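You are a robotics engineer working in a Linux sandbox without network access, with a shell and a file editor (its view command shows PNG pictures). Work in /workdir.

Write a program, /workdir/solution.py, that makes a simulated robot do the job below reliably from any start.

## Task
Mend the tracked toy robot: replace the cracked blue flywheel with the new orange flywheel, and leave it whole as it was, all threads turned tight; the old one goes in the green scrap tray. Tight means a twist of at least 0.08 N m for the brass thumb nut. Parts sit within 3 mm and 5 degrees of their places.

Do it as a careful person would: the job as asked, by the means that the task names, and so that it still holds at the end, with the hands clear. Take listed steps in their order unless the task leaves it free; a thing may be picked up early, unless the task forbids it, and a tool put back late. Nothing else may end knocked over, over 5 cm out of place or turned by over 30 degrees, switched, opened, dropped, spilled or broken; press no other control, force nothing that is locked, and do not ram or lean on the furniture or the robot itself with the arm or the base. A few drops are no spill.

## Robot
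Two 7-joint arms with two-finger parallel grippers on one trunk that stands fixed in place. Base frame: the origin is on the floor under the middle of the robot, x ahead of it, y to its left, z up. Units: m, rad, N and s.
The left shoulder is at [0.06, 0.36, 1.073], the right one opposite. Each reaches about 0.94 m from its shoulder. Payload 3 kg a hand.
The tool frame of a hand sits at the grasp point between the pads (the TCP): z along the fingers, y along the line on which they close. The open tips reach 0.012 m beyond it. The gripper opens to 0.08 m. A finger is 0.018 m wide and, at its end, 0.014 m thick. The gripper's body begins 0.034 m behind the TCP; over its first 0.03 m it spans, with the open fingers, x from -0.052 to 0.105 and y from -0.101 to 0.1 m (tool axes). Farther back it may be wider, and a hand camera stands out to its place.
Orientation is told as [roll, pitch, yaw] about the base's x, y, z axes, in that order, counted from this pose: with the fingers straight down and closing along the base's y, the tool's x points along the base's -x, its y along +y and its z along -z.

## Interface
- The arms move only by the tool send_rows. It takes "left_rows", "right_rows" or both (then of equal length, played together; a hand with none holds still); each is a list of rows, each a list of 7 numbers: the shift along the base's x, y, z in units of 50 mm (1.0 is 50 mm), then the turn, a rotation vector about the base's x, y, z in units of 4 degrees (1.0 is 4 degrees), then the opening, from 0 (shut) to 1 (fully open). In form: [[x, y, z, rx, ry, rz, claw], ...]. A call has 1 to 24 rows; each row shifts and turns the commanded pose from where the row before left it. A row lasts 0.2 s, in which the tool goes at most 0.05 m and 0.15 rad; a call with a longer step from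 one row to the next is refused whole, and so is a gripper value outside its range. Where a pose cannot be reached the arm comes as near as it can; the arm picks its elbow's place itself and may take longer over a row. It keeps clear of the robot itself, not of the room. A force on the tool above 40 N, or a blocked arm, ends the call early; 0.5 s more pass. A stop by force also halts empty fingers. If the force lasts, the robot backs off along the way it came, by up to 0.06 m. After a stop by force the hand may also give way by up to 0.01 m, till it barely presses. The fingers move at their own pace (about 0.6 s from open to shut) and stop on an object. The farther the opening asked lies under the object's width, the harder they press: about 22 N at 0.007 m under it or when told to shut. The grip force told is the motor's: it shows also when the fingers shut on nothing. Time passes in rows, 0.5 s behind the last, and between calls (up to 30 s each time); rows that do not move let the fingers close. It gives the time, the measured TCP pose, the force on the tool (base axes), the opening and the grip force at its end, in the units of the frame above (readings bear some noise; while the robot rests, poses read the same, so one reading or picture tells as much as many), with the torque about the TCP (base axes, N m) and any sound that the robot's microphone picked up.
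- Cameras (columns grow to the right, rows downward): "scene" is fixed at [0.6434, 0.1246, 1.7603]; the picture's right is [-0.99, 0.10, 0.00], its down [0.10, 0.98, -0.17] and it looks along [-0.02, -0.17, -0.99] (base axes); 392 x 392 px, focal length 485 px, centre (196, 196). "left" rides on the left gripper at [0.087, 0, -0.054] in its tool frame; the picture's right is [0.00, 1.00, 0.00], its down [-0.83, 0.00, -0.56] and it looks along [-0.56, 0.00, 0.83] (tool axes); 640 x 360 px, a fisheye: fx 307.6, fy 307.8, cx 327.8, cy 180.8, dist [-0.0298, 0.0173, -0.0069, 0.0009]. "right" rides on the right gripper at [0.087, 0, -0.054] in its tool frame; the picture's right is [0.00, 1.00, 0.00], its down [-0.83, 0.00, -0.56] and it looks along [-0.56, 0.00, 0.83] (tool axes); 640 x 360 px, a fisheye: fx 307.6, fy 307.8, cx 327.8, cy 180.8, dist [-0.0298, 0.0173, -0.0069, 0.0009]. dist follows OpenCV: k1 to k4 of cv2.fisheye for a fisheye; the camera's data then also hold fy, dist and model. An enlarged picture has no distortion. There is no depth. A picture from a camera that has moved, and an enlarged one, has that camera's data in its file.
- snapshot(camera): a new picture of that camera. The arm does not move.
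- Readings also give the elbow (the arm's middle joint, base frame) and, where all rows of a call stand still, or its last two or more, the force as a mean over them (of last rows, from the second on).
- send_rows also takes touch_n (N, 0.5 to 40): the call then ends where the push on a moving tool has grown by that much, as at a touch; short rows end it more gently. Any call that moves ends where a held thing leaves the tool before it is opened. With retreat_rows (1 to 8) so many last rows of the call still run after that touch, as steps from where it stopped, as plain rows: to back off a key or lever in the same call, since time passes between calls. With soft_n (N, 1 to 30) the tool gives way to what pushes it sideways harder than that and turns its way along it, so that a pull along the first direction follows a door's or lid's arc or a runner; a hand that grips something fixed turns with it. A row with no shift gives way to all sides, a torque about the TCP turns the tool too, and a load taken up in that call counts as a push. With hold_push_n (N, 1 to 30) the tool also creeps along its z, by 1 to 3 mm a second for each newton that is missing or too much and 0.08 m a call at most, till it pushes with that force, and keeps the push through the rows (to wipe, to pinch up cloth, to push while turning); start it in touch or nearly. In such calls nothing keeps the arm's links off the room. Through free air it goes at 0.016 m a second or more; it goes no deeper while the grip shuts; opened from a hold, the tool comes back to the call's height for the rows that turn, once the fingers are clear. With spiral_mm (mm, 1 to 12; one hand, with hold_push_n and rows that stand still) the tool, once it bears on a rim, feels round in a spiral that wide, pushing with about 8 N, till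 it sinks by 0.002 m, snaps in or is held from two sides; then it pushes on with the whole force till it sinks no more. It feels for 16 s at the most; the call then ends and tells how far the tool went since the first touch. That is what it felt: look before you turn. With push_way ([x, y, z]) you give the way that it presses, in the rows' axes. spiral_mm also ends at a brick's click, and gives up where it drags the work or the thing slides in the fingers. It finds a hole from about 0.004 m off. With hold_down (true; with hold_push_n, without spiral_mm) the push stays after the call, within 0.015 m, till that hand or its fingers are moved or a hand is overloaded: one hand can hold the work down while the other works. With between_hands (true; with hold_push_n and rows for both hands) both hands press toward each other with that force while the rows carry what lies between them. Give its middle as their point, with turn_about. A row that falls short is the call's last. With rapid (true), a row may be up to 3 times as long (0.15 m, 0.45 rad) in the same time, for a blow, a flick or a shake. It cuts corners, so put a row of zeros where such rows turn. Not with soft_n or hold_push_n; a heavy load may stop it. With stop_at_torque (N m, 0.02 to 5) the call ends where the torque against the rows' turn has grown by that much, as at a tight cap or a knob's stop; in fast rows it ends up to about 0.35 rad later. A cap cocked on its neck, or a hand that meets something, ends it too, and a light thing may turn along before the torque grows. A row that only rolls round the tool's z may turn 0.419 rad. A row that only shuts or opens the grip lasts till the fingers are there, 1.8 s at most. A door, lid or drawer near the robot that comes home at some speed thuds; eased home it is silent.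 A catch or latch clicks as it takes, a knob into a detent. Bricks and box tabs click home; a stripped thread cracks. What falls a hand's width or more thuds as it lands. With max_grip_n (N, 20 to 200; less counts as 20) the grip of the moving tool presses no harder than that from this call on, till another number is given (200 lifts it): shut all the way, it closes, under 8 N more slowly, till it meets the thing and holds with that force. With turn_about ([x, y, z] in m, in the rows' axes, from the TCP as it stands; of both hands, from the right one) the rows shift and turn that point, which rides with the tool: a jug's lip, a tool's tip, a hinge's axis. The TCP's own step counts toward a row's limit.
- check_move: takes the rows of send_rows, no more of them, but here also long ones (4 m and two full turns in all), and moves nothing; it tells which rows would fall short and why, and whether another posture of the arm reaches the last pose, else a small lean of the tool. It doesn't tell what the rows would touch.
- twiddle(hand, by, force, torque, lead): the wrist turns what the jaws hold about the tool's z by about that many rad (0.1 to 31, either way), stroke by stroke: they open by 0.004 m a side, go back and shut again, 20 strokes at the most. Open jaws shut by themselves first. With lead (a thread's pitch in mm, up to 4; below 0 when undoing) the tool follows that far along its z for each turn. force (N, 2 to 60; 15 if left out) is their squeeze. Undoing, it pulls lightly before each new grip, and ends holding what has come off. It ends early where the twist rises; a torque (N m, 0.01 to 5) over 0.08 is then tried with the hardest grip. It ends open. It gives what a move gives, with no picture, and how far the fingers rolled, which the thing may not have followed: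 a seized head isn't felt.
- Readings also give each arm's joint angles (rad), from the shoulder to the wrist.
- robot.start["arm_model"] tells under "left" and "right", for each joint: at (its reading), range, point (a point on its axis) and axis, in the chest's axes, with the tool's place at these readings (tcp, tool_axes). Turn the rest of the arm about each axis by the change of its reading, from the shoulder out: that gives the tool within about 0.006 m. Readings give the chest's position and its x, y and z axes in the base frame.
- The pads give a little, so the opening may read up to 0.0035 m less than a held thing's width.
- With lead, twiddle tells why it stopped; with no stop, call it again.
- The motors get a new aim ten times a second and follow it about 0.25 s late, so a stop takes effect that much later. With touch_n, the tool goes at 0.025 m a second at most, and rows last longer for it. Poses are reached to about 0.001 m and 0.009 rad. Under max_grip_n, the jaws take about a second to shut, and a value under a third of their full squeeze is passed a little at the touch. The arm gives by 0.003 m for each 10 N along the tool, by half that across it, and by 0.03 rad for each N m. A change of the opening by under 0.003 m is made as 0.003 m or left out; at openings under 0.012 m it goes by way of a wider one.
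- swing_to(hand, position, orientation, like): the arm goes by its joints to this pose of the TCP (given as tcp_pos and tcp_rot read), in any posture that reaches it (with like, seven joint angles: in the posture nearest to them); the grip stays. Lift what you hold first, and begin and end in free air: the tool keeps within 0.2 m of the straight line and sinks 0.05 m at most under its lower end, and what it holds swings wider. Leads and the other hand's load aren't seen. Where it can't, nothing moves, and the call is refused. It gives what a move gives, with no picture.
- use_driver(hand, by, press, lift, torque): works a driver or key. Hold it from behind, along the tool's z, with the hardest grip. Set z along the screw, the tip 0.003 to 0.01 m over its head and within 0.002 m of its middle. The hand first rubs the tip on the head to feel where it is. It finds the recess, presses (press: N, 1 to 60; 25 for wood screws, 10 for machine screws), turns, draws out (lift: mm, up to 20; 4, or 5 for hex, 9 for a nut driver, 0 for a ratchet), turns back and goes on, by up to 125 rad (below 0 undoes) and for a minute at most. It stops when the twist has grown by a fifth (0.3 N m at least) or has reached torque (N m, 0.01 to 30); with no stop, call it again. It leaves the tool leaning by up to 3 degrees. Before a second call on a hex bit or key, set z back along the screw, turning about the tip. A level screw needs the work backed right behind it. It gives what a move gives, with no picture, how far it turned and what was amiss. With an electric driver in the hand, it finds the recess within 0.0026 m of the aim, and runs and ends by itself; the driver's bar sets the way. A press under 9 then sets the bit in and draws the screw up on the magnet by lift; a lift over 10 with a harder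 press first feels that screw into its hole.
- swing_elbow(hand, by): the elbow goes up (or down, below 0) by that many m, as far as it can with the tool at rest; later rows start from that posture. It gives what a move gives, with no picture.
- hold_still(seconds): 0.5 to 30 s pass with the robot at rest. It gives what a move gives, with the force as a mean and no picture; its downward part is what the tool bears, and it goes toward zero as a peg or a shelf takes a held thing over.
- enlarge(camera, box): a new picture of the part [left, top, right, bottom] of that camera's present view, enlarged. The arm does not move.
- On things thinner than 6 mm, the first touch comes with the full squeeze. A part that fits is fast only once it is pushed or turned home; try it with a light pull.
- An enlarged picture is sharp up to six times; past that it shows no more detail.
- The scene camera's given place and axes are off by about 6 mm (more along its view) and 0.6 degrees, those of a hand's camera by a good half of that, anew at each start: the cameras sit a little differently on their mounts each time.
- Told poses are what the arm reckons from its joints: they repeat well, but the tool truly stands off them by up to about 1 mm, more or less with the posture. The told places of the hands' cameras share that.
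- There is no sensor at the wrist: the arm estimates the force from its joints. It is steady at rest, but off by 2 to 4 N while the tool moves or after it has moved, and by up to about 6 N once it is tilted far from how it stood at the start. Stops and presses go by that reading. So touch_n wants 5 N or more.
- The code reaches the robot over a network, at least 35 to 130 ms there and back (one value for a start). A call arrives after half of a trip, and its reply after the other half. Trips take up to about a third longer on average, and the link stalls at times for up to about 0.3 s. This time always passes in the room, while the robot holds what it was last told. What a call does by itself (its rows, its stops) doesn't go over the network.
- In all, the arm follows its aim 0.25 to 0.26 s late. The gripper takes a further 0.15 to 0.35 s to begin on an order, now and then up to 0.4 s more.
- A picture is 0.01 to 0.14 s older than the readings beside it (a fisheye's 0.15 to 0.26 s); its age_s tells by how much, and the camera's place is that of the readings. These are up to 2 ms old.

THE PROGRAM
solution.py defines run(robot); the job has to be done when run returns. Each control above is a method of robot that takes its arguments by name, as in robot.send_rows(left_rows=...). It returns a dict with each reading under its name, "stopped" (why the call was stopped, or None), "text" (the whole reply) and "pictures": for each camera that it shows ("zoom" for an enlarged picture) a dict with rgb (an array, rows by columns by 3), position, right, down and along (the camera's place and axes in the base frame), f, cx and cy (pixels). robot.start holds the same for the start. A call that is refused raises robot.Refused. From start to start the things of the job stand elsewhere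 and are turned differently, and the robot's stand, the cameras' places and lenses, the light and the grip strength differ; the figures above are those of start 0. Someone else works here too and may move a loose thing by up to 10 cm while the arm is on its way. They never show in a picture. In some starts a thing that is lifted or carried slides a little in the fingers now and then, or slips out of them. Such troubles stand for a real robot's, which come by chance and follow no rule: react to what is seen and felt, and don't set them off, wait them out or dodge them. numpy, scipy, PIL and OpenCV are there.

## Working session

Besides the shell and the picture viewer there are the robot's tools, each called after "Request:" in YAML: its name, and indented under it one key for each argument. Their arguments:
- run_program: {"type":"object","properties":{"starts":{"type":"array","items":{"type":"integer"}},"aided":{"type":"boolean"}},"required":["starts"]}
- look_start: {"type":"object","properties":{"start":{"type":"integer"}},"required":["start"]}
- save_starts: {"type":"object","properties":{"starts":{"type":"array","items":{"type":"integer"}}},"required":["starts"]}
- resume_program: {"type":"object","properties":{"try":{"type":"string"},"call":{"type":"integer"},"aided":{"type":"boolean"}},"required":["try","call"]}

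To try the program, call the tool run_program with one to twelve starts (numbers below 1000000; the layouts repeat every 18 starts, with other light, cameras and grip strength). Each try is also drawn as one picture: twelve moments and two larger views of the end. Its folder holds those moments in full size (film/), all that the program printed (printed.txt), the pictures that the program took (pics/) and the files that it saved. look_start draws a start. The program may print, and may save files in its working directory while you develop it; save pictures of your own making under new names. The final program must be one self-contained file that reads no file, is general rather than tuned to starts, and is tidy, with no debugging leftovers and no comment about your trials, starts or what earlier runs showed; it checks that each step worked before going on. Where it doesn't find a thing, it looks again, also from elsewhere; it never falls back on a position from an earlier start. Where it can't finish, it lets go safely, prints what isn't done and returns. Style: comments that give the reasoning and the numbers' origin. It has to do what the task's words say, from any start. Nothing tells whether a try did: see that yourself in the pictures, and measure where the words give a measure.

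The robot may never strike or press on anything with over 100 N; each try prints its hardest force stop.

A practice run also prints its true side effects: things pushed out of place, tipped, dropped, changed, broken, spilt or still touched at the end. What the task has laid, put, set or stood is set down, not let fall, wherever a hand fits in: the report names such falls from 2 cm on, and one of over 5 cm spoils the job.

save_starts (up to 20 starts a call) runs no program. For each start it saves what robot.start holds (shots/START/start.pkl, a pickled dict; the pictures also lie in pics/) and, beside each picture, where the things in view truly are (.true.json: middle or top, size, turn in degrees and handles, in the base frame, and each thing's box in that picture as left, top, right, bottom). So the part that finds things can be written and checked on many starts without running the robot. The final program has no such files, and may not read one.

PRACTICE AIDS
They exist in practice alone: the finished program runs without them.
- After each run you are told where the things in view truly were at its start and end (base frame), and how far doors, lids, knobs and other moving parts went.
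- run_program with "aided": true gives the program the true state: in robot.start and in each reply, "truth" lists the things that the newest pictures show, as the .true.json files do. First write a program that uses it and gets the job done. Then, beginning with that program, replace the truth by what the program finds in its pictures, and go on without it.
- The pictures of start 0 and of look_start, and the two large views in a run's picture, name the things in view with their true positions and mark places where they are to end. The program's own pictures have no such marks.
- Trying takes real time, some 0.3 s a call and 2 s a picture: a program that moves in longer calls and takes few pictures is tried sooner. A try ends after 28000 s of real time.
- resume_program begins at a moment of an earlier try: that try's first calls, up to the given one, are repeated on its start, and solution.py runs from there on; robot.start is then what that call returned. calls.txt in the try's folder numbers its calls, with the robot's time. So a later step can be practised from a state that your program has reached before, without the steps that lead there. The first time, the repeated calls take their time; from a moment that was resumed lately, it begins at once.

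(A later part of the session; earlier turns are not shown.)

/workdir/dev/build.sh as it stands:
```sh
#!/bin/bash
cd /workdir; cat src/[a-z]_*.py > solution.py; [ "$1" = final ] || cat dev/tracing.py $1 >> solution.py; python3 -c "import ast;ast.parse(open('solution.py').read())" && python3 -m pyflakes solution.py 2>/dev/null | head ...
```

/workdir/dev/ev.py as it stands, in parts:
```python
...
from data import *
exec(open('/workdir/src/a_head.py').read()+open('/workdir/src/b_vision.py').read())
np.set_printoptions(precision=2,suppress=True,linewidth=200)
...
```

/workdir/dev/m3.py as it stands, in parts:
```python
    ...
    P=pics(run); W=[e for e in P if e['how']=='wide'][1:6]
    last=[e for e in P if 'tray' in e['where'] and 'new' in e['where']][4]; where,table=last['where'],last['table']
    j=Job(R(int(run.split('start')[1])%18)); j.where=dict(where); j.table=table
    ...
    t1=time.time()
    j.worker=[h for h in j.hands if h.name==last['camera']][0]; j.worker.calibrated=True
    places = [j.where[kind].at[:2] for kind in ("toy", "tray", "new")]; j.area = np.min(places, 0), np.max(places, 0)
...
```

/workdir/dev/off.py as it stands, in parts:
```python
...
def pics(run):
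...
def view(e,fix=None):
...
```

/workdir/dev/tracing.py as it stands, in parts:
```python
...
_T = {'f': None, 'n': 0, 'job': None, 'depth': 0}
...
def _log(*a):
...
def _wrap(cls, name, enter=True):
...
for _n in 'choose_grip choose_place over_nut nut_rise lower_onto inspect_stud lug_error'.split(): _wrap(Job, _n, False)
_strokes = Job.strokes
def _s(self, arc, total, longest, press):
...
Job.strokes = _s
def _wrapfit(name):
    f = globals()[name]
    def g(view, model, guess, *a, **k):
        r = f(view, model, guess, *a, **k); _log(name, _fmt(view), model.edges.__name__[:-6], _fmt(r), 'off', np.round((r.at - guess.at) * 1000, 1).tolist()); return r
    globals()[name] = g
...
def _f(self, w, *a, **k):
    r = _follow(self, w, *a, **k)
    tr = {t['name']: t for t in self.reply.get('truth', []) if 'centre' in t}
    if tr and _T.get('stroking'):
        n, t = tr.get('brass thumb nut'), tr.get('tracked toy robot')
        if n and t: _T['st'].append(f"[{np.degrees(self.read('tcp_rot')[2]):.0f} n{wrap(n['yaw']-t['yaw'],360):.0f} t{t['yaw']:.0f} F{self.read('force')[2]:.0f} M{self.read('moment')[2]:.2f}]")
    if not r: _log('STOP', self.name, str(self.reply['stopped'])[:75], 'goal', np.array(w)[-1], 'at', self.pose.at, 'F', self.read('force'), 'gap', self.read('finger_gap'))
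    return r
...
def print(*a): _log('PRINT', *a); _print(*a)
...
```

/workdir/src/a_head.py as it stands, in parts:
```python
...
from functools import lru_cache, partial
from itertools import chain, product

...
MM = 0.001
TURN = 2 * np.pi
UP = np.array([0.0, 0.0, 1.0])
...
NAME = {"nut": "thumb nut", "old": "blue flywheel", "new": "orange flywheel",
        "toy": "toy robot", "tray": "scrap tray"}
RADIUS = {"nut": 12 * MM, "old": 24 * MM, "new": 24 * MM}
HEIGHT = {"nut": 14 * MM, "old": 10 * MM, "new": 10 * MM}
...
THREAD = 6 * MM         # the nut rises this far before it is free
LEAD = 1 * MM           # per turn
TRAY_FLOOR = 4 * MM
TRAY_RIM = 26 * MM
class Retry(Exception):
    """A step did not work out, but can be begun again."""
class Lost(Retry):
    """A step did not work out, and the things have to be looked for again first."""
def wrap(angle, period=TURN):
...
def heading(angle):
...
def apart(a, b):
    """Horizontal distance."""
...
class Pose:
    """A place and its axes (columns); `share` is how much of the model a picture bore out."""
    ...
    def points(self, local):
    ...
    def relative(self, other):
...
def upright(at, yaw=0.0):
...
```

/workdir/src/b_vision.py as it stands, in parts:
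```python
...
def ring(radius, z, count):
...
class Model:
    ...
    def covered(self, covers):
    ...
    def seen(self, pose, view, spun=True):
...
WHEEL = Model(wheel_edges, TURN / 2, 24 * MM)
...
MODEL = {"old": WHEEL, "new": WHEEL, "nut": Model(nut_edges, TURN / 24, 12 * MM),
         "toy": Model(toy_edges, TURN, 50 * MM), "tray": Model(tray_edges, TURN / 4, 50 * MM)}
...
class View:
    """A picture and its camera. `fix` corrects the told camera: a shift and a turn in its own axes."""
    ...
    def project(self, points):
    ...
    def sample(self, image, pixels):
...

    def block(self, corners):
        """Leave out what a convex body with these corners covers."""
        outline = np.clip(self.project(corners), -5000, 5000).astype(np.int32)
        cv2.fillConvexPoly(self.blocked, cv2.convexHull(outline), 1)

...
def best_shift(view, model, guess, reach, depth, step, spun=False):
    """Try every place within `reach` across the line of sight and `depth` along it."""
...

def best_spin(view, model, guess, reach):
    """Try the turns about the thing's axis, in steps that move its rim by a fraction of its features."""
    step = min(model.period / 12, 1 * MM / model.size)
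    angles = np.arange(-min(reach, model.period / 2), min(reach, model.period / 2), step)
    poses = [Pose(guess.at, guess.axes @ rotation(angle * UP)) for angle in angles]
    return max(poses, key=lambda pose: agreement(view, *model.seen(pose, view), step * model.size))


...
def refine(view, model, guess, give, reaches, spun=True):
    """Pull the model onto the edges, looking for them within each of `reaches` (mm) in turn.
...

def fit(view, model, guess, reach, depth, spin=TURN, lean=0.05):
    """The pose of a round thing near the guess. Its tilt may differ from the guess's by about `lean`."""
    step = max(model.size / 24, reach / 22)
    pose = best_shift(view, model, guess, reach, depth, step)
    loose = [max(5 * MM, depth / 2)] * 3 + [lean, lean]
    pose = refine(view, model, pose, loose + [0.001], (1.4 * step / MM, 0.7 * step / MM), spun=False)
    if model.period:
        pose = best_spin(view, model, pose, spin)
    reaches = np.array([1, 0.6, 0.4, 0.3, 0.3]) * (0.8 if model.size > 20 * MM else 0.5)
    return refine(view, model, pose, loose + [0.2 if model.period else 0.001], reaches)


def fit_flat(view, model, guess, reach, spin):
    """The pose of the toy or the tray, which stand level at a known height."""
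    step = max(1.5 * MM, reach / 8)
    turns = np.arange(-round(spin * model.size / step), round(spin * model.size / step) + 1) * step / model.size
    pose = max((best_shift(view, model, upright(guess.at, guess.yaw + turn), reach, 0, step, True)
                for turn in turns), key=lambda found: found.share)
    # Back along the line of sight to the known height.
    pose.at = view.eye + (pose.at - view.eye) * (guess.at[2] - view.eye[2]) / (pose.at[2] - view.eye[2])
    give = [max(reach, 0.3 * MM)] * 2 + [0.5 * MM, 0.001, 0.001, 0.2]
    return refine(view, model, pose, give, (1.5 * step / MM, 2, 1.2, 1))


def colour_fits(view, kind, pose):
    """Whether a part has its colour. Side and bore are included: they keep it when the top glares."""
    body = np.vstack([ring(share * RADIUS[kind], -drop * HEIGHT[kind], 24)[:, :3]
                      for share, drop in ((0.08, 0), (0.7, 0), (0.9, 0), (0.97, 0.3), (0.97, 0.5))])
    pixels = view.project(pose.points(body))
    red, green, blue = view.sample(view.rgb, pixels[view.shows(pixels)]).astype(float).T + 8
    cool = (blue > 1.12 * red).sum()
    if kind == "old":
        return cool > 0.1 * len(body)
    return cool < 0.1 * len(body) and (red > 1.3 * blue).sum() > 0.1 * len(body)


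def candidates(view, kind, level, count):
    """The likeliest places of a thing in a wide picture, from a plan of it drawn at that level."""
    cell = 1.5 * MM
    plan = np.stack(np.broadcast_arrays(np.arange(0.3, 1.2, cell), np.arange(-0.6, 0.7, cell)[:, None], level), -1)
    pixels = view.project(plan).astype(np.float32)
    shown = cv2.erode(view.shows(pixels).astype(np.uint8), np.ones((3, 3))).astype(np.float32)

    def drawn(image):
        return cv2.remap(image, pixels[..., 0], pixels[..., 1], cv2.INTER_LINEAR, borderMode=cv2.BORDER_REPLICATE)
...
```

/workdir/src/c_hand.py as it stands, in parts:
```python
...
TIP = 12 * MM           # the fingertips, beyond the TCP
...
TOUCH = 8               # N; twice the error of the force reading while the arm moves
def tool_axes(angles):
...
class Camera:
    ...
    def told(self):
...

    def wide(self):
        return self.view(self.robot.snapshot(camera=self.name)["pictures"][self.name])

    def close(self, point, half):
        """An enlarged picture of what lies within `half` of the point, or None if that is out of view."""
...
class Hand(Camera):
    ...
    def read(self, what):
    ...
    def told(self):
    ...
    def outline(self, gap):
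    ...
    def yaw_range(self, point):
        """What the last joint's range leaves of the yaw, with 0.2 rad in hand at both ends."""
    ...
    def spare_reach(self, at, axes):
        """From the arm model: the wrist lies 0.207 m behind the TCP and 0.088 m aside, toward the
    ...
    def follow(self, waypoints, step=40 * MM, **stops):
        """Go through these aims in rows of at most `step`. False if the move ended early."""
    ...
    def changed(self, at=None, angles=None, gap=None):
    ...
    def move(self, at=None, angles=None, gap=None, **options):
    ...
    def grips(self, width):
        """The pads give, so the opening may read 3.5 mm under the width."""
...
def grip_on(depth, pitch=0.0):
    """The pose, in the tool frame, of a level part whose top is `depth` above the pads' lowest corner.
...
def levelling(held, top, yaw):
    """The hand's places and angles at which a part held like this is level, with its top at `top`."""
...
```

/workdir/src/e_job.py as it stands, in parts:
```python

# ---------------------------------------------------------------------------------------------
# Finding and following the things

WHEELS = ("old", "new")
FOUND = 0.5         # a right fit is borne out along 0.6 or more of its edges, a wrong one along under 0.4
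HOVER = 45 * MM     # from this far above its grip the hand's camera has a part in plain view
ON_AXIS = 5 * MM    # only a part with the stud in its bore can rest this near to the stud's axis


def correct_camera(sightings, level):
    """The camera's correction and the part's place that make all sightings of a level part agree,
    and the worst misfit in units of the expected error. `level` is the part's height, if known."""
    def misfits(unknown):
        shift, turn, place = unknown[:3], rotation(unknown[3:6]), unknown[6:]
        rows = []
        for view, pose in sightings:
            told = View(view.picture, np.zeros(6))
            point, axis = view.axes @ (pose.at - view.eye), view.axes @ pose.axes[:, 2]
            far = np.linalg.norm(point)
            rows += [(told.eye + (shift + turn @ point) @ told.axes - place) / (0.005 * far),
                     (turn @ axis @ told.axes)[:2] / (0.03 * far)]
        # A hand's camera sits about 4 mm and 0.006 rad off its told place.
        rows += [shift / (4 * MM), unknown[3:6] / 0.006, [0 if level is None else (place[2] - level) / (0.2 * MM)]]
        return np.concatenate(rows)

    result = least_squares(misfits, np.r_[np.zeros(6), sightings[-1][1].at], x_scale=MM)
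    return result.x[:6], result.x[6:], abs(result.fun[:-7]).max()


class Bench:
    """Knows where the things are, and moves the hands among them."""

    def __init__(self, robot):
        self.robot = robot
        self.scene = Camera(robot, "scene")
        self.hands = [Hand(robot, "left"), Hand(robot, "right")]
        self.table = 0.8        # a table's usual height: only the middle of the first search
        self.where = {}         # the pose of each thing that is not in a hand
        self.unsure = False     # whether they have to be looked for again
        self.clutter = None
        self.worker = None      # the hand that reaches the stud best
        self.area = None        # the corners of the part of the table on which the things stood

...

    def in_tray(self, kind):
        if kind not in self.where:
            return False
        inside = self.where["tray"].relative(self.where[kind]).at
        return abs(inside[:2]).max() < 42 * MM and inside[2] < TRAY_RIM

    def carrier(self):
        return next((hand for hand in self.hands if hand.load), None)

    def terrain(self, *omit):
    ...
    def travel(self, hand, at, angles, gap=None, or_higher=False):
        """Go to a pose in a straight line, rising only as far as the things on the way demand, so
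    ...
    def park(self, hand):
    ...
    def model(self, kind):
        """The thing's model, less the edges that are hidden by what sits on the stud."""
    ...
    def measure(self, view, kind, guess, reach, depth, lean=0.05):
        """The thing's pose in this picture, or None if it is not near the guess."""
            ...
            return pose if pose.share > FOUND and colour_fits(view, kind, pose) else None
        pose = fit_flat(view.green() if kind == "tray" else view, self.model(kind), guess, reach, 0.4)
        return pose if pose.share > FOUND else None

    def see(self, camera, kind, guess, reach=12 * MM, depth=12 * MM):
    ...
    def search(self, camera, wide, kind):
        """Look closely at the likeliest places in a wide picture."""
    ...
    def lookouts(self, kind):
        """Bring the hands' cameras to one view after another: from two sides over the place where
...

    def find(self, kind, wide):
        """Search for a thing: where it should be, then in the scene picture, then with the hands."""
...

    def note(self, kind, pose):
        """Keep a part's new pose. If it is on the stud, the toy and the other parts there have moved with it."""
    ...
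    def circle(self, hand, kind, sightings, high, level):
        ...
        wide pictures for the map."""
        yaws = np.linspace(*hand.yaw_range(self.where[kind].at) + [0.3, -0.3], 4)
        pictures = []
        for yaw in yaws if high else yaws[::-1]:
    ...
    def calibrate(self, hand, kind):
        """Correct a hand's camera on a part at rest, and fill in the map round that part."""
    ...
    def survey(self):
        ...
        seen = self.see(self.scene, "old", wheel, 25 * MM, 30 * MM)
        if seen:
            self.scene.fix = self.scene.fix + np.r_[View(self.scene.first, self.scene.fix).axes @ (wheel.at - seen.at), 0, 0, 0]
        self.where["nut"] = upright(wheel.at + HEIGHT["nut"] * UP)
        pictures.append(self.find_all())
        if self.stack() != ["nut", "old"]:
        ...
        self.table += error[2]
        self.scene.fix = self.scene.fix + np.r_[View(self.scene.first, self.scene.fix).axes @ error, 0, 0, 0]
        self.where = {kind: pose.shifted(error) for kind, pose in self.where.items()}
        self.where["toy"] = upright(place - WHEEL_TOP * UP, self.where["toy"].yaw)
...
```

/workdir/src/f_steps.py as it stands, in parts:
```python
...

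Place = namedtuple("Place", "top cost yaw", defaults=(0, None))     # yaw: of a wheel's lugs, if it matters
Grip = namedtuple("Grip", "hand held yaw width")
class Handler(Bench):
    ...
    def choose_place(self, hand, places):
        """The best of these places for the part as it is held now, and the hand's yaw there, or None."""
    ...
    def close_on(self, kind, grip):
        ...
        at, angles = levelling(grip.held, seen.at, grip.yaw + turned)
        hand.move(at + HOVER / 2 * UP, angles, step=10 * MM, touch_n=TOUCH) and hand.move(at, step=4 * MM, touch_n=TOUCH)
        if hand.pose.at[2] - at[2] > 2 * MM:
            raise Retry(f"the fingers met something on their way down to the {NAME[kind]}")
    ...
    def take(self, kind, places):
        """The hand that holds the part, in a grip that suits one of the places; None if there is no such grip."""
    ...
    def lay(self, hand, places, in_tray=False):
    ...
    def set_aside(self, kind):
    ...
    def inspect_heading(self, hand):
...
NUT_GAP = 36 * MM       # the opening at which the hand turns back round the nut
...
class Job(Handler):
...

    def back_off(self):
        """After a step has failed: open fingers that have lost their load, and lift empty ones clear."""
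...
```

View /workdir/dev/t.png

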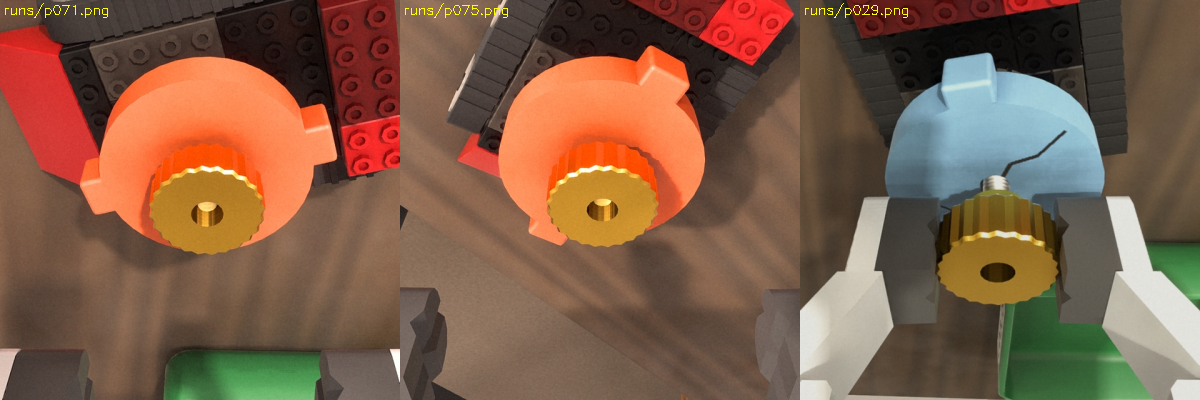

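```bash
cd /workdir && python3 - <<'E'
s=open('src/b_vision.py').read()
old=s[s.index('def fit(view'):s.index('def fit_flat')]
new='''def fit(view, model, guess, reach, depth, lean=0.05):
    """The pose of a round thing near the guess. Its tilt may differ from the guess's by about `lean`."""
    step = max(model.size / 24, reach / 22)
    loose = [max(5 * MM, depth / 2)] * 3 + [lean, lean]
    reaches = np.array([1, 0.6, 0.4, 0.3, 0.3]) * (0.8 if model.size > 20 * MM else 0.5)
    poses = []
    # A chamfer's bright edge can pass for the rim at another distance, so a doubtful fit is made
    # once more, beginning at the distance expected.
    for depths in (depth, 0):
        pose = best_shift(view, model, guess, reach, depths, step)
        pose = refine(view, model, pose, loose + [0.001], (1.4 * step / MM, 0.7 * step / MM), spun=False)
        if model.period:
            pose = best_spin(view, model, pose)
        poses.append(refine(view, model, pose, loose + [0.2 if model.period else 0.001], reaches))
        if poses[0].share > 0.8:
            break
    return max(poses, key=lambda pose: pose.share)


'''
s=s.replace(old,new)
s=s.replace("def best_spin(view, model, guess, reach):","def best_spin(view, model, guess):")
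s=s.replace("    angles = np.arange(-min(reach, model.period / 2), min(reach, model.period / 2), step)\n","    angles = np.arange(-model.period / 2, model.period / 2, step)\n")
open('src/b_vision.py','w').write(s)
E
cat > dev/m4.py <<'E'
exec(open('/workdir/dev/off.py').read())
def col(view,kind,pose):
    body = np.vstack([ring(share * RADIUS[kind], -drop * HEIGHT[kind], 24)[:, :3] for share, drop in ((0.08, 0), (0.7, 0), (0.9, 0), (0.97, 0.3), (0.97, 0.5))])
    pixels = view.project(pose.points(body)); red, green, blue = view.sample(view.rgb, pixels).astype(float).T + 8
    return (blue > 1.12 * red).reshape(5,-1).sum(1),(red > 1.3 * blue).reshape(5,-1).sum(1),(red > 1.05 * blue).reshape(5,-1).sum(1)
for run,n,kind in(('021_start2',75,'nut'),('021_start16',15,'nut'),('021_start16',20,'nut'),('021_start16',112,'nut'),('021_start0',15,'nut'),('021_start17',100,'nut'),('021_start17',29,'old')):
    e=pics(run)[n-1]; v=view(e); t=time.time(); m=MODEL[kind] if kind=='nut' else WHEEL.covered([(0, 7, 0, 6), (0, 12.3, 5, 20)]); p=fit(v,m,e['where'][kind],.012,.008)
    print(run,n,p.at,(p.at-e['where'][kind].at)*1000,round(p.share,2),colour_fits(v,kind,p),*col(v,kind,p),round(time.time()-t,2))
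E
python3 dev/m4.py;  python3 dev/tile.py dev/t.png 4 300 runs/021_start16/p015.png runs/021_start16/p017.png runs/021_start16/p112.png runs/021_start17/p100.png
```

```text
021_start2 75 [0.543 0.099 0.871] [ 0.112  0.117 -0.207] 0.91 True [0 0 0 0 0] [24 24 24 24 24] [24 24 24 24 24] 0.21
021_start16 15 [0.558 0.071 0.868] [ 1.766 -0.796 -8.01 ] 0.67 False [0 0 0 7 9] [ 0 24 24 11 13] [24 24 24 13 14] 0.1
021_start16 20 [0.559 0.071 0.867] [ 1.929 -0.889 -9.2  ] 0.65 False [0 0 0 9 8] [ 0 24 24  9 13] [24 24 24 11 13] 0.11
021_start16 112 [0.56  0.073 0.867] [ 1.342 -1.437 -3.896] 0.7 True [0 0 0 0 0] [ 0 24 24 24 24] [24 24 24 24 24] 0.11
021_start0 15 [ 0.82  -0.13   0.878] [-0.187  0.357  1.404] 0.71 True [0 0 0 0 1] [24 24 24 13 12] [24 24 24 24 14] 0.1
021_start17 100 [0.723 0.019 0.871] [ 0.247 -0.178 -0.023] 0.68 True [0 0 0 0 0] [ 0 24 24 24 24] [18 24 24 24 24] 0.1
021_start17 29 [0.723 0.018 0.859] [-0.854 -0.272  2.327] 0.65 True [ 0 13 14 15 16] [6 6 6 5 5] [21  9 10  9  7] 0.2
```

View /workdir/dev/t.png

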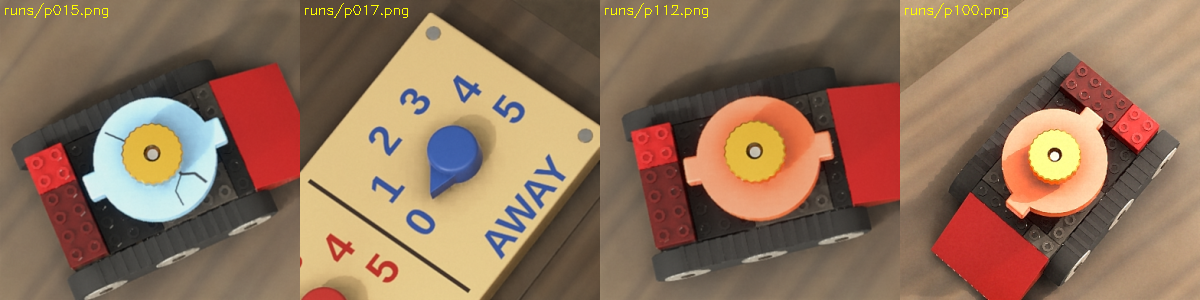

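```bash
cd /workdir && python3 - <<'E'
s=open('src/b_vision.py').read()
old=s[s.index('    cool = (blue > 1.12'):s.index('def candidates')]
new='''    cool, warm = (blue > 1.12 * red).sum() / len(body), (red > 1.3 * blue).sum() / len(body)
    # The nut's polished side may mirror the blue wheel.
    return {"old": cool > 0.1, "new": cool < 0.1 < warm, "nut": cool < 0.3 and warm > 0.1}[kind]


'''
s=s.replace(old,new)
s=s.replace('''    def block(self, corners):''','''    def at_height(self, point, z):
        """Where the line of sight through the point is at this height."""
        return self.eye + (point - self.eye) * (z - self.eye[2]) / (point[2] - self.eye[2])

    def block(self, corners):''')
s=s.replace('''    # Back along the line of sight to the known height.
    pose.at = view.eye + (pose.at - view.eye) * (guess.at[2] - view.eye[2]) / (pose.at[2] - view.eye[2])
''','''    pose.at = view.at_height(pose.at, guess.at[2])
''')
open('src/b_vision.py','w').write(s)

s=open('src/c_hand.py').read()
s=s.replace('''    def wide(self):
''','''    def shift(self, by):
        """Take the camera to stand this much (in base axes) from where it was thought to."""
        self.fix = self.fix + np.r_[View(self.told(), self.fix).axes @ by, 0, 0, 0]

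    def wide(self):
''')
open('src/c_hand.py','w').write(s)

s=open('src/e_job.py').read()
old=s[s.index('    def in_tray(self'):s.index('    def carrier')]
new='''    def over_tray(self, point):
        return abs(self.where["tray"].relative(Pose(point)).at[:2]).max() < 42 * MM

    def in_tray(self, kind):
        return kind in self.where and self.over_tray(self.where[kind].at) \\
            and self.where[kind].at[2] < self.table + TRAY_RIM

'''
s=s.replace(old,new)
s=s.replace("guess, reach, 0.4)","guess, reach, 0.6)")
old=s[s.index('    def find(self'):s.index('    def note(self')]
new='''    def looks_for(self, kind, wide):
        """One look after another: where it was, all over the scene picture, on the stud, then with the hands."""
        if kind in self.where:
            yield self.see(self.scene, kind, self.where[kind])
        yield self.search(self.scene, wide, kind)
        if kind in RADIUS and "toy" in self.where:
            yield self.see(self.scene, kind, upright(self.seat(kind)))
        for hand in self.lookouts(kind):
            yield self.search(hand, hand.wide(), kind)

    def find(self, kind, wide):
        pose = next(filter(None, self.looks_for(kind, wide)), None)
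        for hand in self.hands:
            self.park(hand)
        if pose is None:
            raise Lost(f"the {NAME[kind]} is nowhere to be seen")
        return pose

    def at_rest(self, kind, pose, view):
        """The scene camera tells distances only to 10 mm or so: put a part at the height of what it lies on."""
        on_stud, in_tray, on_table = (view.at_height(pose.at, z) for z in (
            self.seat(kind)[2], self.table + TRAY_FLOOR + HEIGHT[kind], self.table + HEIGHT[kind]))
        at = on_stud if apart(on_stud, self.where["toy"].at) < ON_AXIS else in_tray if self.over_tray(in_tray) else on_table
        return upright(at, pose.yaw) if abs(at[2] - pose.at[2]) < 25 * MM else pose

    def find_all(self):
        for hand in self.hands:
            self.park(hand)
        wide = self.scene.wide()
        for kind in ("toy", "tray", *RADIUS):
            if not any(hand.load == kind for hand in self.hands):
                pose = self.find(kind, wide)
                self.where[kind] = self.at_rest(kind, pose, wide) if kind in RADIUS else pose
        return wide

'''
s=s.replace(old,new)
s=s.replace("            self.scene.fix = self.scene.fix + np.r_[View(self.scene.first, self.scene.fix).axes @ (wheel.at - seen.at), 0, 0, 0]\n","            self.scene.shift(wheel.at - seen.at)\n")
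s=s.replace("        self.scene.fix = self.scene.fix + np.r_[View(self.scene.first, self.scene.fix).axes @ error, 0, 0, 0]\n","        self.scene.shift(error)\n")
s=s.replace('''        yaws = np.linspace(*hand.yaw_range(self.where[kind].at) + [0.3, -0.3], 4)
''','''        # Each round looks from other sides than the one before, so that it adds to the map.
        self.rounds += high
        yaws = np.linspace(*hand.yaw_range(self.where[kind].at) + [0.3, -0.3], 4) + (0, 0, 0.3, -0.3)[self.rounds % 4]
''')
s=s.replace('''        self.area = None ''','''        self.rounds = 0         # of looking at a part from all sides
        self.area = None ''')
open('src/e_job.py','w').write(s)

s=open('src/f_steps.py').read()
s=s.replace('''        hand.move(at + HOVER / 2 * UP, angles, step=10 * MM, touch_n=TOUCH) and hand.move(at, step=4 * MM, touch_n=TOUCH)
''','''        if hand.move(at + HOVER / 2 * UP, angles, step=10 * MM, touch_n=TOUCH):
            hand.move(at, step=4 * MM, touch_n=TOUCH)
''')
s=s.replace('''        if seen:
            self.where["toy"] = upright(toy.at, seen.yaw)
''','''        if seen:
            self.where["toy"] = upright(toy.at, seen.yaw)
        return seen is not None
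''')
head=s[:s.index('# ---------------------------------------------------------------------------------------------\n# The job')]
tail=s[s.index('    def back_off'):]
mid='''# ---------------------------------------------------------------------------------------------
# The job

TOOTH = TURN / 24       # of the nut's knurl
FIRM_PUSH = 15          # N; under it the toy stands a twist of over 0.15 N m before it slides round


class Job(Handler):
    def __init__(self, robot):
        super().__init__(robot)
        # How the toy was found: its yaw, the wheel's yaw on it, and the nut's height over the wheel.
        self.toy_yaw = self.lugs = self.tight_height = None
        self.press = 8 * MM     # how much lower the hand has to aim for the firm push
        self.scrapped = self.tight = self.checked = False

    def over_nut(self):
        """Bring the hand over the nut. Returns the range of yaws in which it is free to turn there."""
        hand, top = self.worker, self.seat("nut")
        low, high = hand.yaw_range(top)
        yaws = np.arange(low + 0.2, high - 0.2, 0.05)
        at, angles = levelling(grip_on(HEIGHT["nut"]), top, yaws)
        room = self.terrain("toy", *self.stack()).room(hand.outline(NUT_GAP), at, tool_axes(angles))
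        room *= hand.spare_reach(at, tool_axes(angles)) > 2 * MM
        for least, width in ((3, 1.2), (2, 1), (1, 3 * TOOTH)):
            runs, count = label(room >= least)
            arc = max((yaws[runs == k + 1] for k in range(count)), key=len, default=yaws[:1])
            if arc[-1] - arc[0] >= width:
                self.travel(hand, self.where["nut"].at + HOVER * UP, [0, 0, arc.mean()], gap=NUT_GAP)
                return arc[0], arc[-1]
        self.calibrate(hand, "nut")     # more views may show the map to be too cautious
        raise Retry("the hand has no room to turn the nut")

    def nut_rise(self):
        """How far the nut stands above its tight place, to about 0.15 mm, from one picture of it and the wheel."""
        view = self.worker.close(self.where["nut"].at - 8 * MM * UP, 40 * MM)
        stack = self.stack()
        nut = self.measure(view, "nut", self.where["nut"], 12 * MM, 8 * MM)
        if nut:
            self.note("nut", nut)
        wheel = nut and self.measure(view, stack[-1], self.where[stack[-1]], 5 * MM, 5 * MM)
        if not wheel or stack != self.stack():
            raise Lost("the nut is not on the wheel as it was")
        self.where[stack[-1]] = wheel
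        if self.tight_height is None:
            self.tight_height = nut.at[2] - wheel.at[2]
        return nut.at[2] - wheel.at[2] - self.tight_height

    def inspect_toy(self):
        """Measure the nut, the wheel and the toy's heading. Returns the nut's rise."""
        rise = self.nut_rise()
        if not self.inspect_heading(self.worker):
            self.worker.rise(HOVER, step=15 * MM)
            if not self.inspect_heading(self.worker):
                raise Lost("the toy's heading cannot be made out")
        return rise

    def stroke(self, start, turn, press):
        """Grip the nut with the hand at the yaw `start` and turn it (above 0 undoes it). The toy stands
        loose, so the hand also pushes it on the table, by aiming `press` lower. Returns that push."""
        hand, nut = self.worker, self.where["nut"]
        at = nut.at + (TIP - HEIGHT["nut"] + 3.5 * MM) * UP     # the fingertips stay 3.5 mm over the wheel
        back = hand.changed(at, [0, 0, start])
        if not hand.follow([hand.changed(at), back, [*back[:6], 0]], 8 * MM) or not hand.grips(2 * RADIUS["nut"]):
            hand.move(gap=NUT_GAP)
            raise Lost("the fingers did not shut on the nut")
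        pressed = at - press * UP
        turned = hand.follow([hand.changed(pressed), hand.changed(pressed, [0, 0, start + turn])])
        push = hand.read("force")[2]
        # Ease off before opening, or the fingertips would spring onto the wheel.
        eased = [*hand.aim[:2], hand.pose.at[2]]
        hand.follow([hand.changed(eased), hand.changed(eased, gap=NUT_GAP)])
        if not turned:
            raise Lost("the hand was stopped while it turned the nut")
        seat = self.seat("nut")[2]
        self.where["nut"] = upright([*nut.at[:2], np.clip(nut.at[2] + LEAD * turn / TURN, seat, seat + THREAD)], nut.yaw)
        return push

    def spin(self, arc, turns):
        """Run the loose nut along its thread, in strokes as long as there is room for."""
        count = int(np.ceil(abs(turns) * TURN / (arc[1] - arc[0])))
        turn = turns * TURN / count
        for _ in range(count):
            self.stroke(np.mean(arc) - turn / 2, turn, self.press / 2)

    def firm_strokes(self, arc, way):
        """Work the nut at the stiff end of its thread (`way` 1 undoes it), in strokes so short that the toy
        cannot swing far. The arm's torque reading is too rough for a twist of 0.08 N m, so the camera judges:
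        a nut that follows a stroke of 1.5 teeth ends half a tooth off. Yields, for each stroke,
        whether the nut moved on the stud, and how far it dragged the toy along."""
        for count in range(26):
            toy, nut = self.where["toy"].yaw, self.where["nut"].yaw
            # Each grip begins two whole teeth back from where the last one ended, so it sits square at once.
            push = self.stroke(np.mean(arc) - way * (count % 4) * TOOTH / 2, way * 1.5 * TOOTH, self.press)
            # The arm is twice as soft when stretched out as it is near the trunk.
            self.press = np.clip(self.press * np.clip(FIRM_PUSH / max(push, 1), 0.85, 1.15), 6 * MM, 13 * MM)
            self.inspect_toy()
            dragged = wrap(self.where["toy"].yaw - toy)
            yield abs(wrap(self.where["nut"].yaw - nut - dragged, TOOTH)) > TOOTH / 5, way * dragged

    def loosen(self, arc):
        """The thread is stiff over its last 35 degrees: three strokes in a row get the nut past that."""
        free = swing = 0
        for moved, dragged in self.firm_strokes(arc, 1):
            free, swing = (free + 1 if moved and dragged < 0.05 else 0), swing + dragged
            if free == 3:
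                return
            if swing > 1:
                break
        raise Retry("the nut does not come loose")

    def remove_nut(self):
        arc = self.over_nut()
        rise = self.inspect_toy()
        if self.lugs is None:
            self.toy_yaw = self.where["toy"].yaw
            self.lugs = self.where["old"].yaw - self.toy_yaw
        if rise < 0.5 * MM:
            self.loosen(arc)
        while rise < THREAD - 2 * LEAD:
            before = rise
            self.spin(arc, 2.25)
            rise = self.nut_rise()
            if rise - before < LEAD:
                raise Retry("the nut does not come up")
        # Half a turn more than the rest of the thread allows for the error of the measured rise.
        self.spin(arc, max(THREAD - rise, 0) / LEAD + 0.5)
        self.worker.rise(HOVER, step=15 * MM)
        self.set_aside("nut")

    def scrap_old(self):
        place = [Place(self.where["tray"].at + (TRAY_FLOOR + HEIGHT["old"]) * UP)]
        hand = self.take("old", place)
        if hand and self.choose_place(hand, place):
            self.lay(hand, place, in_tray=True)
        elif not self.in_tray("old"):
            self.set_aside("old")
        self.scrapped = self.in_tray("old")

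    def tighten(self):
        """Spin the nut down until it is nearly home, since the toy would swing round with a long
        stroke that went too far. Then go on firmly until the nut turns no more: until it drags the
        toy along, or slips in the pads at their full squeeze. Either takes over 0.12 N m."""
        arc = self.over_nut()
        rise = self.nut_rise()
        while rise > 0.7 * MM:
            before, turns = rise, min(2.25, (rise - 0.45 * MM) / LEAD)
            self.spin(arc, -turns)
            rise = self.nut_rise()
            if turns > 1 and before - rise < turns * LEAD / 3:
                self.worker.rise(HOVER, step=15 * MM)
                self.set_aside("nut")
                raise Retry("the thread did not take")
        self.inspect_toy()
        strokes = []
        for stroke in self.firm_strokes(arc, -1):
            strokes.append(stroke)
            moved, dragged = np.sum(strokes[-3:], axis=0)
            if len(strokes) >= 2 and dragged > 0.12 or len(strokes) >= 3 and not moved:
                self.check_tight()
                return
        raise Retry("the nut does not get tight")

    def check_tight(self):
        self.worker.move(self.where["nut"].at + HOVER * UP, step=15 * MM)
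        self.tight = self.inspect_toy() < 0.5 * MM

    def toy_error(self):
        return wrap(self.toy_yaw - self.where["toy"].yaw)

    def straighten_toy(self):
        """Turn the toy back by its tight nut. With no push on it, it slides at a fifth of the nut's twist."""
        arc = self.over_nut()
        self.inspect_toy()
        longest = arc[1] - arc[0] - TOOTH
        turn = np.clip(self.toy_error(), -longest, longest)
        start = np.mean(arc) - turn / 2
        self.stroke(start + wrap(self.where["nut"].yaw - start, TOOTH), turn, -1 * MM)
        self.check_tight()

    def lug_error(self):
        return wrap(self.where["toy"].yaw + self.lugs - self.where["new"].yaw, TURN / 2)

    def align_wheel(self):
        """The wheel spins freely on its hub: rest the fingertips on it, with about 5 N, and turn its
        lugs to where the old wheel's stood."""
        hand, arc = self.worker, self.over_nut()
        self.inspect_toy()
        turn = np.clip(self.lug_error(), arc[0] - arc[1], arc[1] - arc[0])
        touching, start = self.where["new"].at + TIP * UP, np.mean(arc) - turn / 2
        hand.move(touching + 20 * MM * UP, [0, 0, start])
        if hand.move(touching - 3 * MM * UP, step=4 * MM):
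            hand.move(angles=[0, 0, start + turn])
        self.check_tight()

    def last_look(self):
        """With the hands clear, see that everything is still where it belongs."""
        wheel, toy = self.where["new"], self.where["toy"]
        self.find_all()
        if self.on_stud("new"):
            # The close look has told the lugs' angle more exactly.
            self.where["new"] = upright(self.where["new"].at, wheel.yaw - toy.yaw + self.where["toy"].yaw)
        self.checked = self.stack() == ["nut", "new"] and self.in_tray("old")

    def next_step(self):
        """What has to be done next, as (its name, the step), judged by where the things are now."""
        if not self.on_stud("new"):
            if self.on_stud("nut"):
                return "take off the nut", self.remove_nut
            if not self.on_table("nut"):
                return "lay the nut aside", partial(self.set_aside, "nut")
        if not (self.scrapped and self.in_tray("old")):
            return "lay the old wheel in the tray", self.scrap_old
        if not self.on_stud("new"):
            return "put on the new wheel", partial(self.mount, "new", self.lugs)
        if not self.on_stud("nut"):
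            self.tight = False
            return "put the nut back on", partial(self.mount, "nut")
        if not self.tight:
            return "tighten the nut", self.tighten
        # Half of what the task allows: 30 degrees for a thing, 5 for a part.
        if abs(self.toy_error()) > np.radians(15):
            return "turn the toy back", self.straighten_toy
        if abs(self.lug_error()) > np.radians(2.5):
            return "set the wheel's lugs straight", self.align_wheel
        return (None, None) if self.checked else ("check the finished toy", self.last_look)

'''
s=head+mid+tail
s=s.replace('''Place = namedtuple(''','''NUT_GAP = 36 * MM       # the opening at which the hand turns freely round the nut

Place = namedtuple(''')
open('src/f_steps.py','w').write(s)
s=open('src/a_head.py').read()
s=s.replace("from itertools import chain, product","from itertools import product")
open('src/a_head.py','w').write(s)

s=open('dev/tracing.py').read()
old=s[s.index('_strokes = Job.strokes'):s.index('def _wrapfit')]
new='''for _n in 'loosen straighten_toy spin'.split(): _wrap(Job, _n)
_stroke = Job.stroke
def _s(self, start, turn, press):
    _T.update(stroking=True, st=[]); r = _stroke(self, start, turn, press); _T['stroking'] = False
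    if abs(turn) < 0.5 or press < 0: _log(f'stroke {np.degrees(start):.0f} {np.degrees(turn):.0f} press {press*1000:.1f} F {r:.0f}', *_T['st'][:2])
    return r
Job.stroke = _s
_firm = Job.firm_strokes
def _fs(self, arc, way):
    for m, d in _firm(self, arc, way):
        _log(f'FIRM moved {m} dragged {np.degrees(d):.1f}'); yield m, d
Job.firm_strokes = _fs
'''
s=s.replace(old,new)
s=s.replace("_T['st'].append(f\"[{np.degrees(self.read('tcp_rot')[2]):.0f} n{wrap(n['yaw']-t['yaw'],360):.0f} t{t['yaw']:.0f} F{self.read('force')[2]:.0f} M{self.read('moment')[2]:.2f}]\")","_T['st'].append(f\"[n{wrap(n['yaw']-t['yaw'],360):.0f} t{t['yaw']:.0f} M{self.read('moment')[2]:.2f}]\")")
open('dev/tracing.py','w').write(s)
E
dev/build.sh; sed -i "s/j.worker=\[h for h in j.hands if h.name==last\['camera'\]\]\[0\]/j.worker=[h for h in j.hands if h.name==W[0]['camera']][0]/; s/where,table=last\['where'\],last\['table'\]/where,table=last['where'],last['table']; where['new'].at[2]=table+.01/" dev/m3.py; python3 dev/m3.py
```

```text
1718 solution.py
020_start1 left [-3.803  0.947] | direct: left lean 0.00 yaw -1.24 w 0.048 | relay: left lean 0.00 yaw -1.24 w 0.048 0.7 0.02 0.1
021_start0 right [-1.207  0.693] | direct: None | relay: left lean 0.00 yaw -1.69 w 0.048 0.6 0.01 0.1
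021_start2 left [-3.757  0.993] | direct: left lean 0.00 yaw -1.15 w 0.048 | relay: left lean 0.00 yaw -1.15 w 0.048 0.6 0.01 0.2
021_start3 right [-1.073  0.527] | direct: right lean 0.00 yaw -0.31 w 0.048 | relay: right lean 0.00 yaw -0.31 w 0.048 0.6 0.01 0.2
021_start7 left [-0.704  0.496] | direct: left lean 0.00 yaw -0.16 w 0.048 | relay: left lean 0.00 yaw -0.16 w 0.048 0.6 0.01 0.2
021_start16 left [-3.775  0.975] | direct: left lean 0.00 yaw -1.02 w 0.048 | relay: left lean 0.00 yaw -1.02 w 0.048 0.6 0.01 0.1
021_start17 left [-3.726  1.024] | direct: None | relay: left lean 0.65 yaw -2.70 w 0.048 0.5 0.01 0.1
```

View /workdir/dev/t.png

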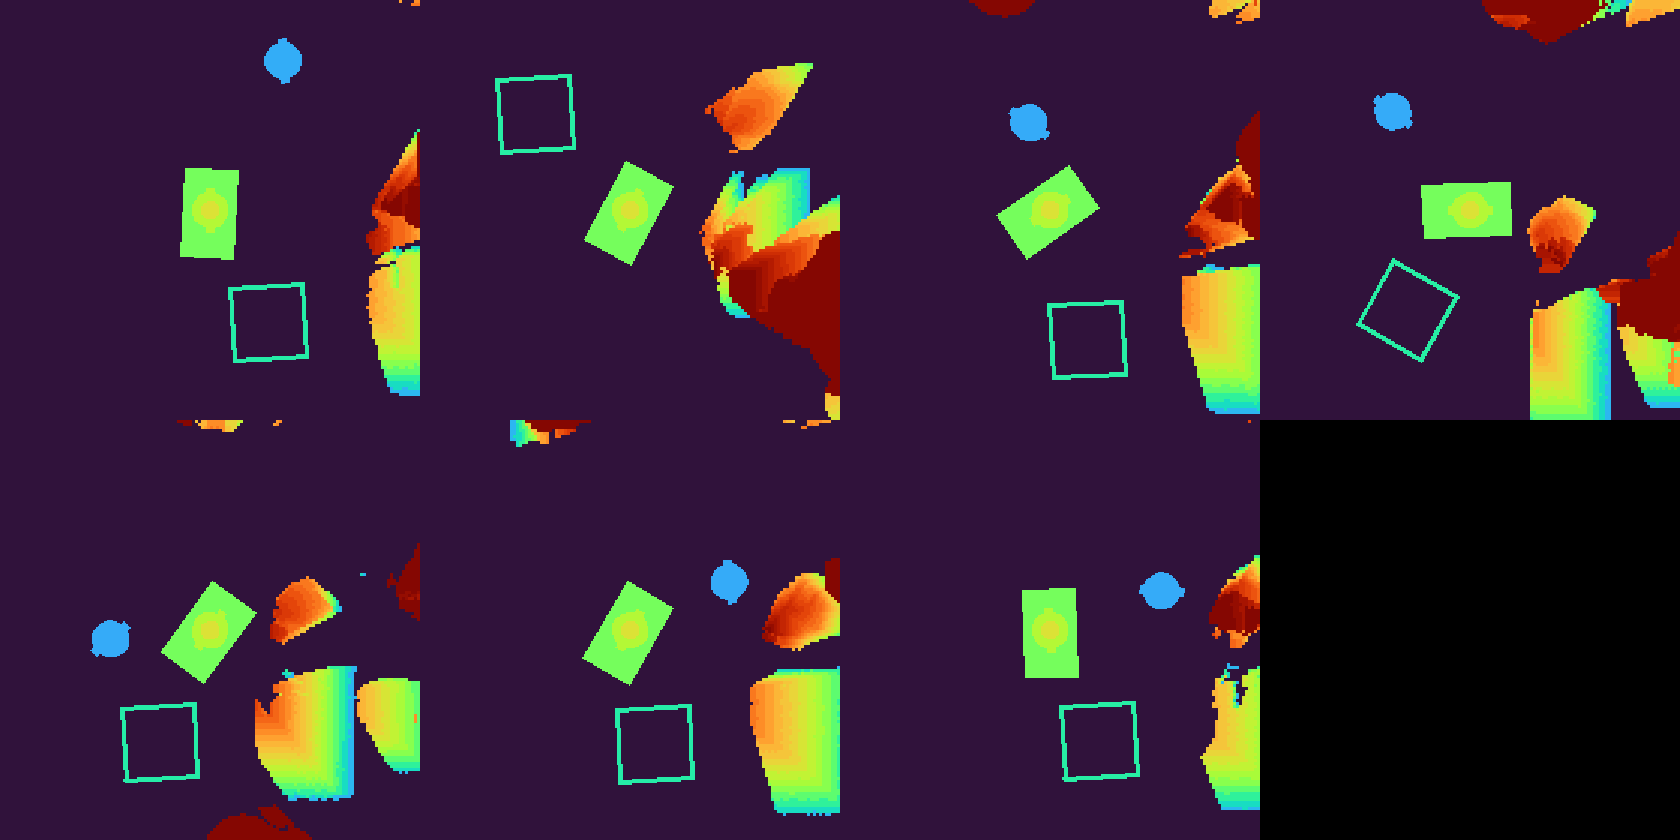

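Request:
run_program:
  starts: [0,3,7,2]
  aided: true

```text
start 0: the program ran to its end; ended at 642 s after 428 calls; force stops 0; side effects: none; picture: runs/024_start0/film.png
truly, at the start (base frame, m): tracked toy robot middle [0.819, -0.135, 0.833], turned -117.0 degrees; orange flywheel middle [0.726, 0.2, 0.805], turned 54.0 degrees; brass thumb nut middle [0.821, -0.131, 0.863], turned -117.0 degrees; cracked blue flywheel middle [0.821, -0.131, 0.851], turned -117.0 degrees; green scrap tray top [0.693, -0.004, 0.804], turned 94.0 degrees; green scrap tray middle [0.693, -0.004, 0.813], turned 94.0 degrees
truly, at the end (base frame, m): tracked toy robot middle [0.813, -0.133, 0.833], turned -126.0 degrees; orange flywheel middle [0.816, -0.13, 0.851], turned 56.0 degrees; brass thumb nut middle [0.815, -0.13, 0.863], turned 74.0 degrees; cracked blue flywheel middle [0.695, -0.004, 0.809], turned -103.0 degrees; green scrap tray top [0.693, -0.004, 0.804], turned 94.0 degrees
truly, parts that move: red score dial turns from 0 (shut) to 200 (open) degrees: 0 at the start, 0 to 0 on the way, 0 at the end; blue score dial turns from 0 (shut) to 200 (open) degrees: 0 at the start, 0 to 0 on the way, 0 at the end; white flipper toy robot rear wheels turns from 0 (shut) to 360 (open) degrees: -0 at the start, -0 to -0 on the way, -0 at the end; grey scoop of the white robot turns from 0 (shut) to 70 (open) degrees: -0 at the start, -0 to -0 on the way, -0 at the end; white flipper toy robot front wheels turns from 0 (shut) to 360 (open) degrees: -0 at the start, -0 to -0 on the way, -0 at the end
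Trying to put on the new wheel: the orange flywheel lies otherwise than was planned for.
Trying to put on the new wheel: the orange flywheel could not be seen from enough sides.
The toy robot is mended.

start 3: the program ran to its end; ended at 524 s after 356 calls; force stops 0; side effects: none; picture: runs/024_start3/film.png
truly, at the start (base frame, m): tracked toy robot middle [0.718, -0.019, 0.833], turned -178.0 degrees; orange flywheel middle [0.62, 0.113, 0.805], turned 143.0 degrees; brass thumb nut middle [0.722, -0.018, 0.863], turned -178.0 degrees; cracked blue flywheel middle [0.722, -0.019, 0.851], turned -178.0 degrees; green scrap tray top [0.639, -0.153, 0.804], turned 60.0 degrees; green scrap tray middle [0.639, -0.153, 0.813], turned 60.0 degrees; blue armour brick middle [0.841, 0.275, 0.842], turned 10.0 degrees; white flipper toy robot rear wheels middle [0.844, 0.275, 0.811], turned to -0.0 degrees (shut 0.0, open 360.0); white flipper toy robot middle [0.881, 0.282, 0.819], turned 10.0 degrees; white flipper toy robot front wheels middle [0.888, 0.283, 0.811], turned to -0.0 degrees (shut 0.0, open 360.0); grey scoop of the white robot middle [0.898, 0.285, 0.824], turned to -0.0 degrees (shut 0.0, open 70.0); blue score dial middle [0.853, -0.269, 0.817], turned to 0.0 degrees (shut 0.0, open 200.0); red score dial middle [0.853, -0.177, 0.817], turned to 0.0 degrees (shut 0.0, open 200.0); trophy cup middle [0.835, -0.05, 0.853], turned -100.0 degrees
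truly, at the end (base frame, m): tracked toy robot middle [0.709, -0.028, 0.833], turned 174.0 degrees; orange flywheel middle [0.713, -0.028, 0.851], turned 172.0 degrees; brass thumb nut middle [0.714, -0.028, 0.863], turned -14.0 degrees; cracked blue flywheel middle [0.639, -0.151, 0.809], turned 179.0 degrees; green scrap tray top [0.639, -0.153, 0.804], turned 60.0 degrees
truly, parts that move: white flipper toy robot rear wheels turns from 0 (shut) to 360 (open) degrees: -0 at the start, -0 to -0 on the way, -0 at the end; white flipper toy robot front wheels turns from 0 (shut) to 360 (open) degrees: -0 at the start, -0 to -0 on the way, -0 at the end; grey scoop of the white robot turns from 0 (shut) to 70 (open) degrees: -0 at the start, -0 to -0 on the way, -0 at the end; blue score dial turns from 0 (shut) to 200 (open) degrees: 0 at the start, 0 to 0 on the way, 0 at the end; red score dial turns from 0 (shut) to 200 (open) degrees: 0 at the start, 0 to 0 on the way, 0 at the end; dial turns from 0 (shut) to 355 (open) degrees: 0 at the start, 0 to 0 on the way, 0 at the end
Trying to lay the old wheel in the tray: the blue flywheel could not be lifted.
The toy robot is mended.

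start 7: the program ran to its end; ended at 562 s after 403 calls; force stops 0; side effects: none; picture: runs/024_start7/film.png
truly, at the start (base frame, m): tracked toy robot middle [0.755, 0.016, 0.833], turned -126.0 degrees; orange flywheel middle [0.624, 0.008, 0.805], turned -139.0 degrees; brass thumb nut middle [0.757, 0.02, 0.863], turned -126.0 degrees; cracked blue flywheel middle [0.757, 0.02, 0.851], turned -126.0 degrees; green scrap tray top [0.69, -0.13, 0.804], turned -87.0 degrees; green scrap tray middle [0.69, -0.13, 0.813], turned -87.0 degrees
truly, at the end (base frame, m): tracked toy robot middle [0.751, 0.015, 0.833], turned -125.0 degrees; orange flywheel middle [0.754, 0.019, 0.851], turned -122.0 degrees; brass thumb nut middle [0.827, 0.043, 0.807], turned -76.0 degrees; cracked blue flywheel middle [0.69, -0.129, 0.809], turned -120.0 degrees; green scrap tray top [0.69, -0.13, 0.804], turned -87.0 degrees
truly, parts that move: red score dial turns from 0 (shut) to 200 (open) degrees: 0 at the start, 0 to 0 on the way, 0 at the end; blue score dial turns from 0 (shut) to 200 (open) degrees: 0 at the start, 0 to 0 on the way, 0 at the end; white flipper toy robot rear wheels turns from 0 (shut) to 360 (open) degrees: -0 at the start, -0 to -0 on the way, -0 at the end; grey scoop of the white robot turns from 0 (shut) to 70 (open) degrees: -0 at the start, -0 to -0 on the way, -0 at the end; white flipper toy robot front wheels turns from 0 (shut) to 360 (open) degrees: -0 at the start, -0 to -0 on the way, -0 at the end
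Trying to take off the nut: the left hand was stopped on its way.
Trying to put the nut back on: the thumb nut lies otherwise than was planned for.
Trying to put the nut back on: there is no way to take the thumb nut.
Trying to put the nut back on: the stud is not where it was.
Trying to find the things again: the left hand was stopped on its way.
Trying to put the nut back on: the thumb nut is not seen between the fingers.
Trying to put the nut back on: the stud is not where it was.
Trying to put the nut back on: the stud is not where it was.
Trying to put the nut back on: the stud is not where it was.
Trying to find the things again: the left hand was stopped on its way.
Trying to put the nut back on: there is no way to take the thumb nut.
Not done: could not put the nut back on, nor do what comes after it.

start 2: the program ran to its end; ended at 397 s after 263 calls; force stops 0; side effects: none; picture: runs/024_start2/film.png
truly, at the start (base frame, m): tracked toy robot middle [0.537, 0.091, 0.833], turned -145.0 degrees; orange flywheel middle [0.513, 0.21, 0.805], turned 144.0 degrees; brass thumb nut middle [0.54, 0.093, 0.863], turned -145.0 degrees; cracked blue flywheel middle [0.54, 0.093, 0.851], turned -145.0 degrees; green scrap tray top [0.59, -0.08, 0.804], turned -87.0 degrees; green scrap tray middle [0.59, -0.08, 0.813], turned -87.0 degrees; blue score dial middle [0.803, -0.119, 0.817], turned to 0.0 degrees (shut 0.0, open 200.0); red score dial middle [0.803, -0.027, 0.817], turned to 0.0 degrees (shut 0.0, open 200.0); trophy cup middle [0.785, 0.1, 0.853], turned -100.0 degrees
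truly, at the end (base frame, m): tracked toy robot middle [0.539, 0.091, 0.833], turned -145.0 degrees; orange flywheel middle [0.543, 0.094, 0.851], turned -144.0 degrees; brass thumb nut middle [0.543, 0.094, 0.863], turned 24.0 degrees; cracked blue flywheel middle [0.59, -0.08, 0.809], turned -146.0 degrees; green scrap tray top [0.59, -0.08, 0.804], turned -87.0 degrees
truly, parts that move: blue score dial turns from 0 (shut) to 200 (open) degrees: 0 at the start, 0 to 0 on the way, 0 at the end; red score dial turns from 0 (shut) to 200 (open) degrees: 0 at the start, 0 to 0 on the way, 0 at the end; white flipper toy robot rear wheels turns from 0 (shut) to 360 (open) degrees: -0 at the start, -0 to -0 on the way, -0 at the end; white flipper toy robot front wheels turns from 0 (shut) to 360 (open) degrees: -0 at the start, -0 to -0 on the way, -0 at the end; grey scoop of the white robot turns from 0 (shut) to 70 (open) degrees: -0 at the start, -0 to -0 on the way, -0 at the end
The toy robot is mended.
```

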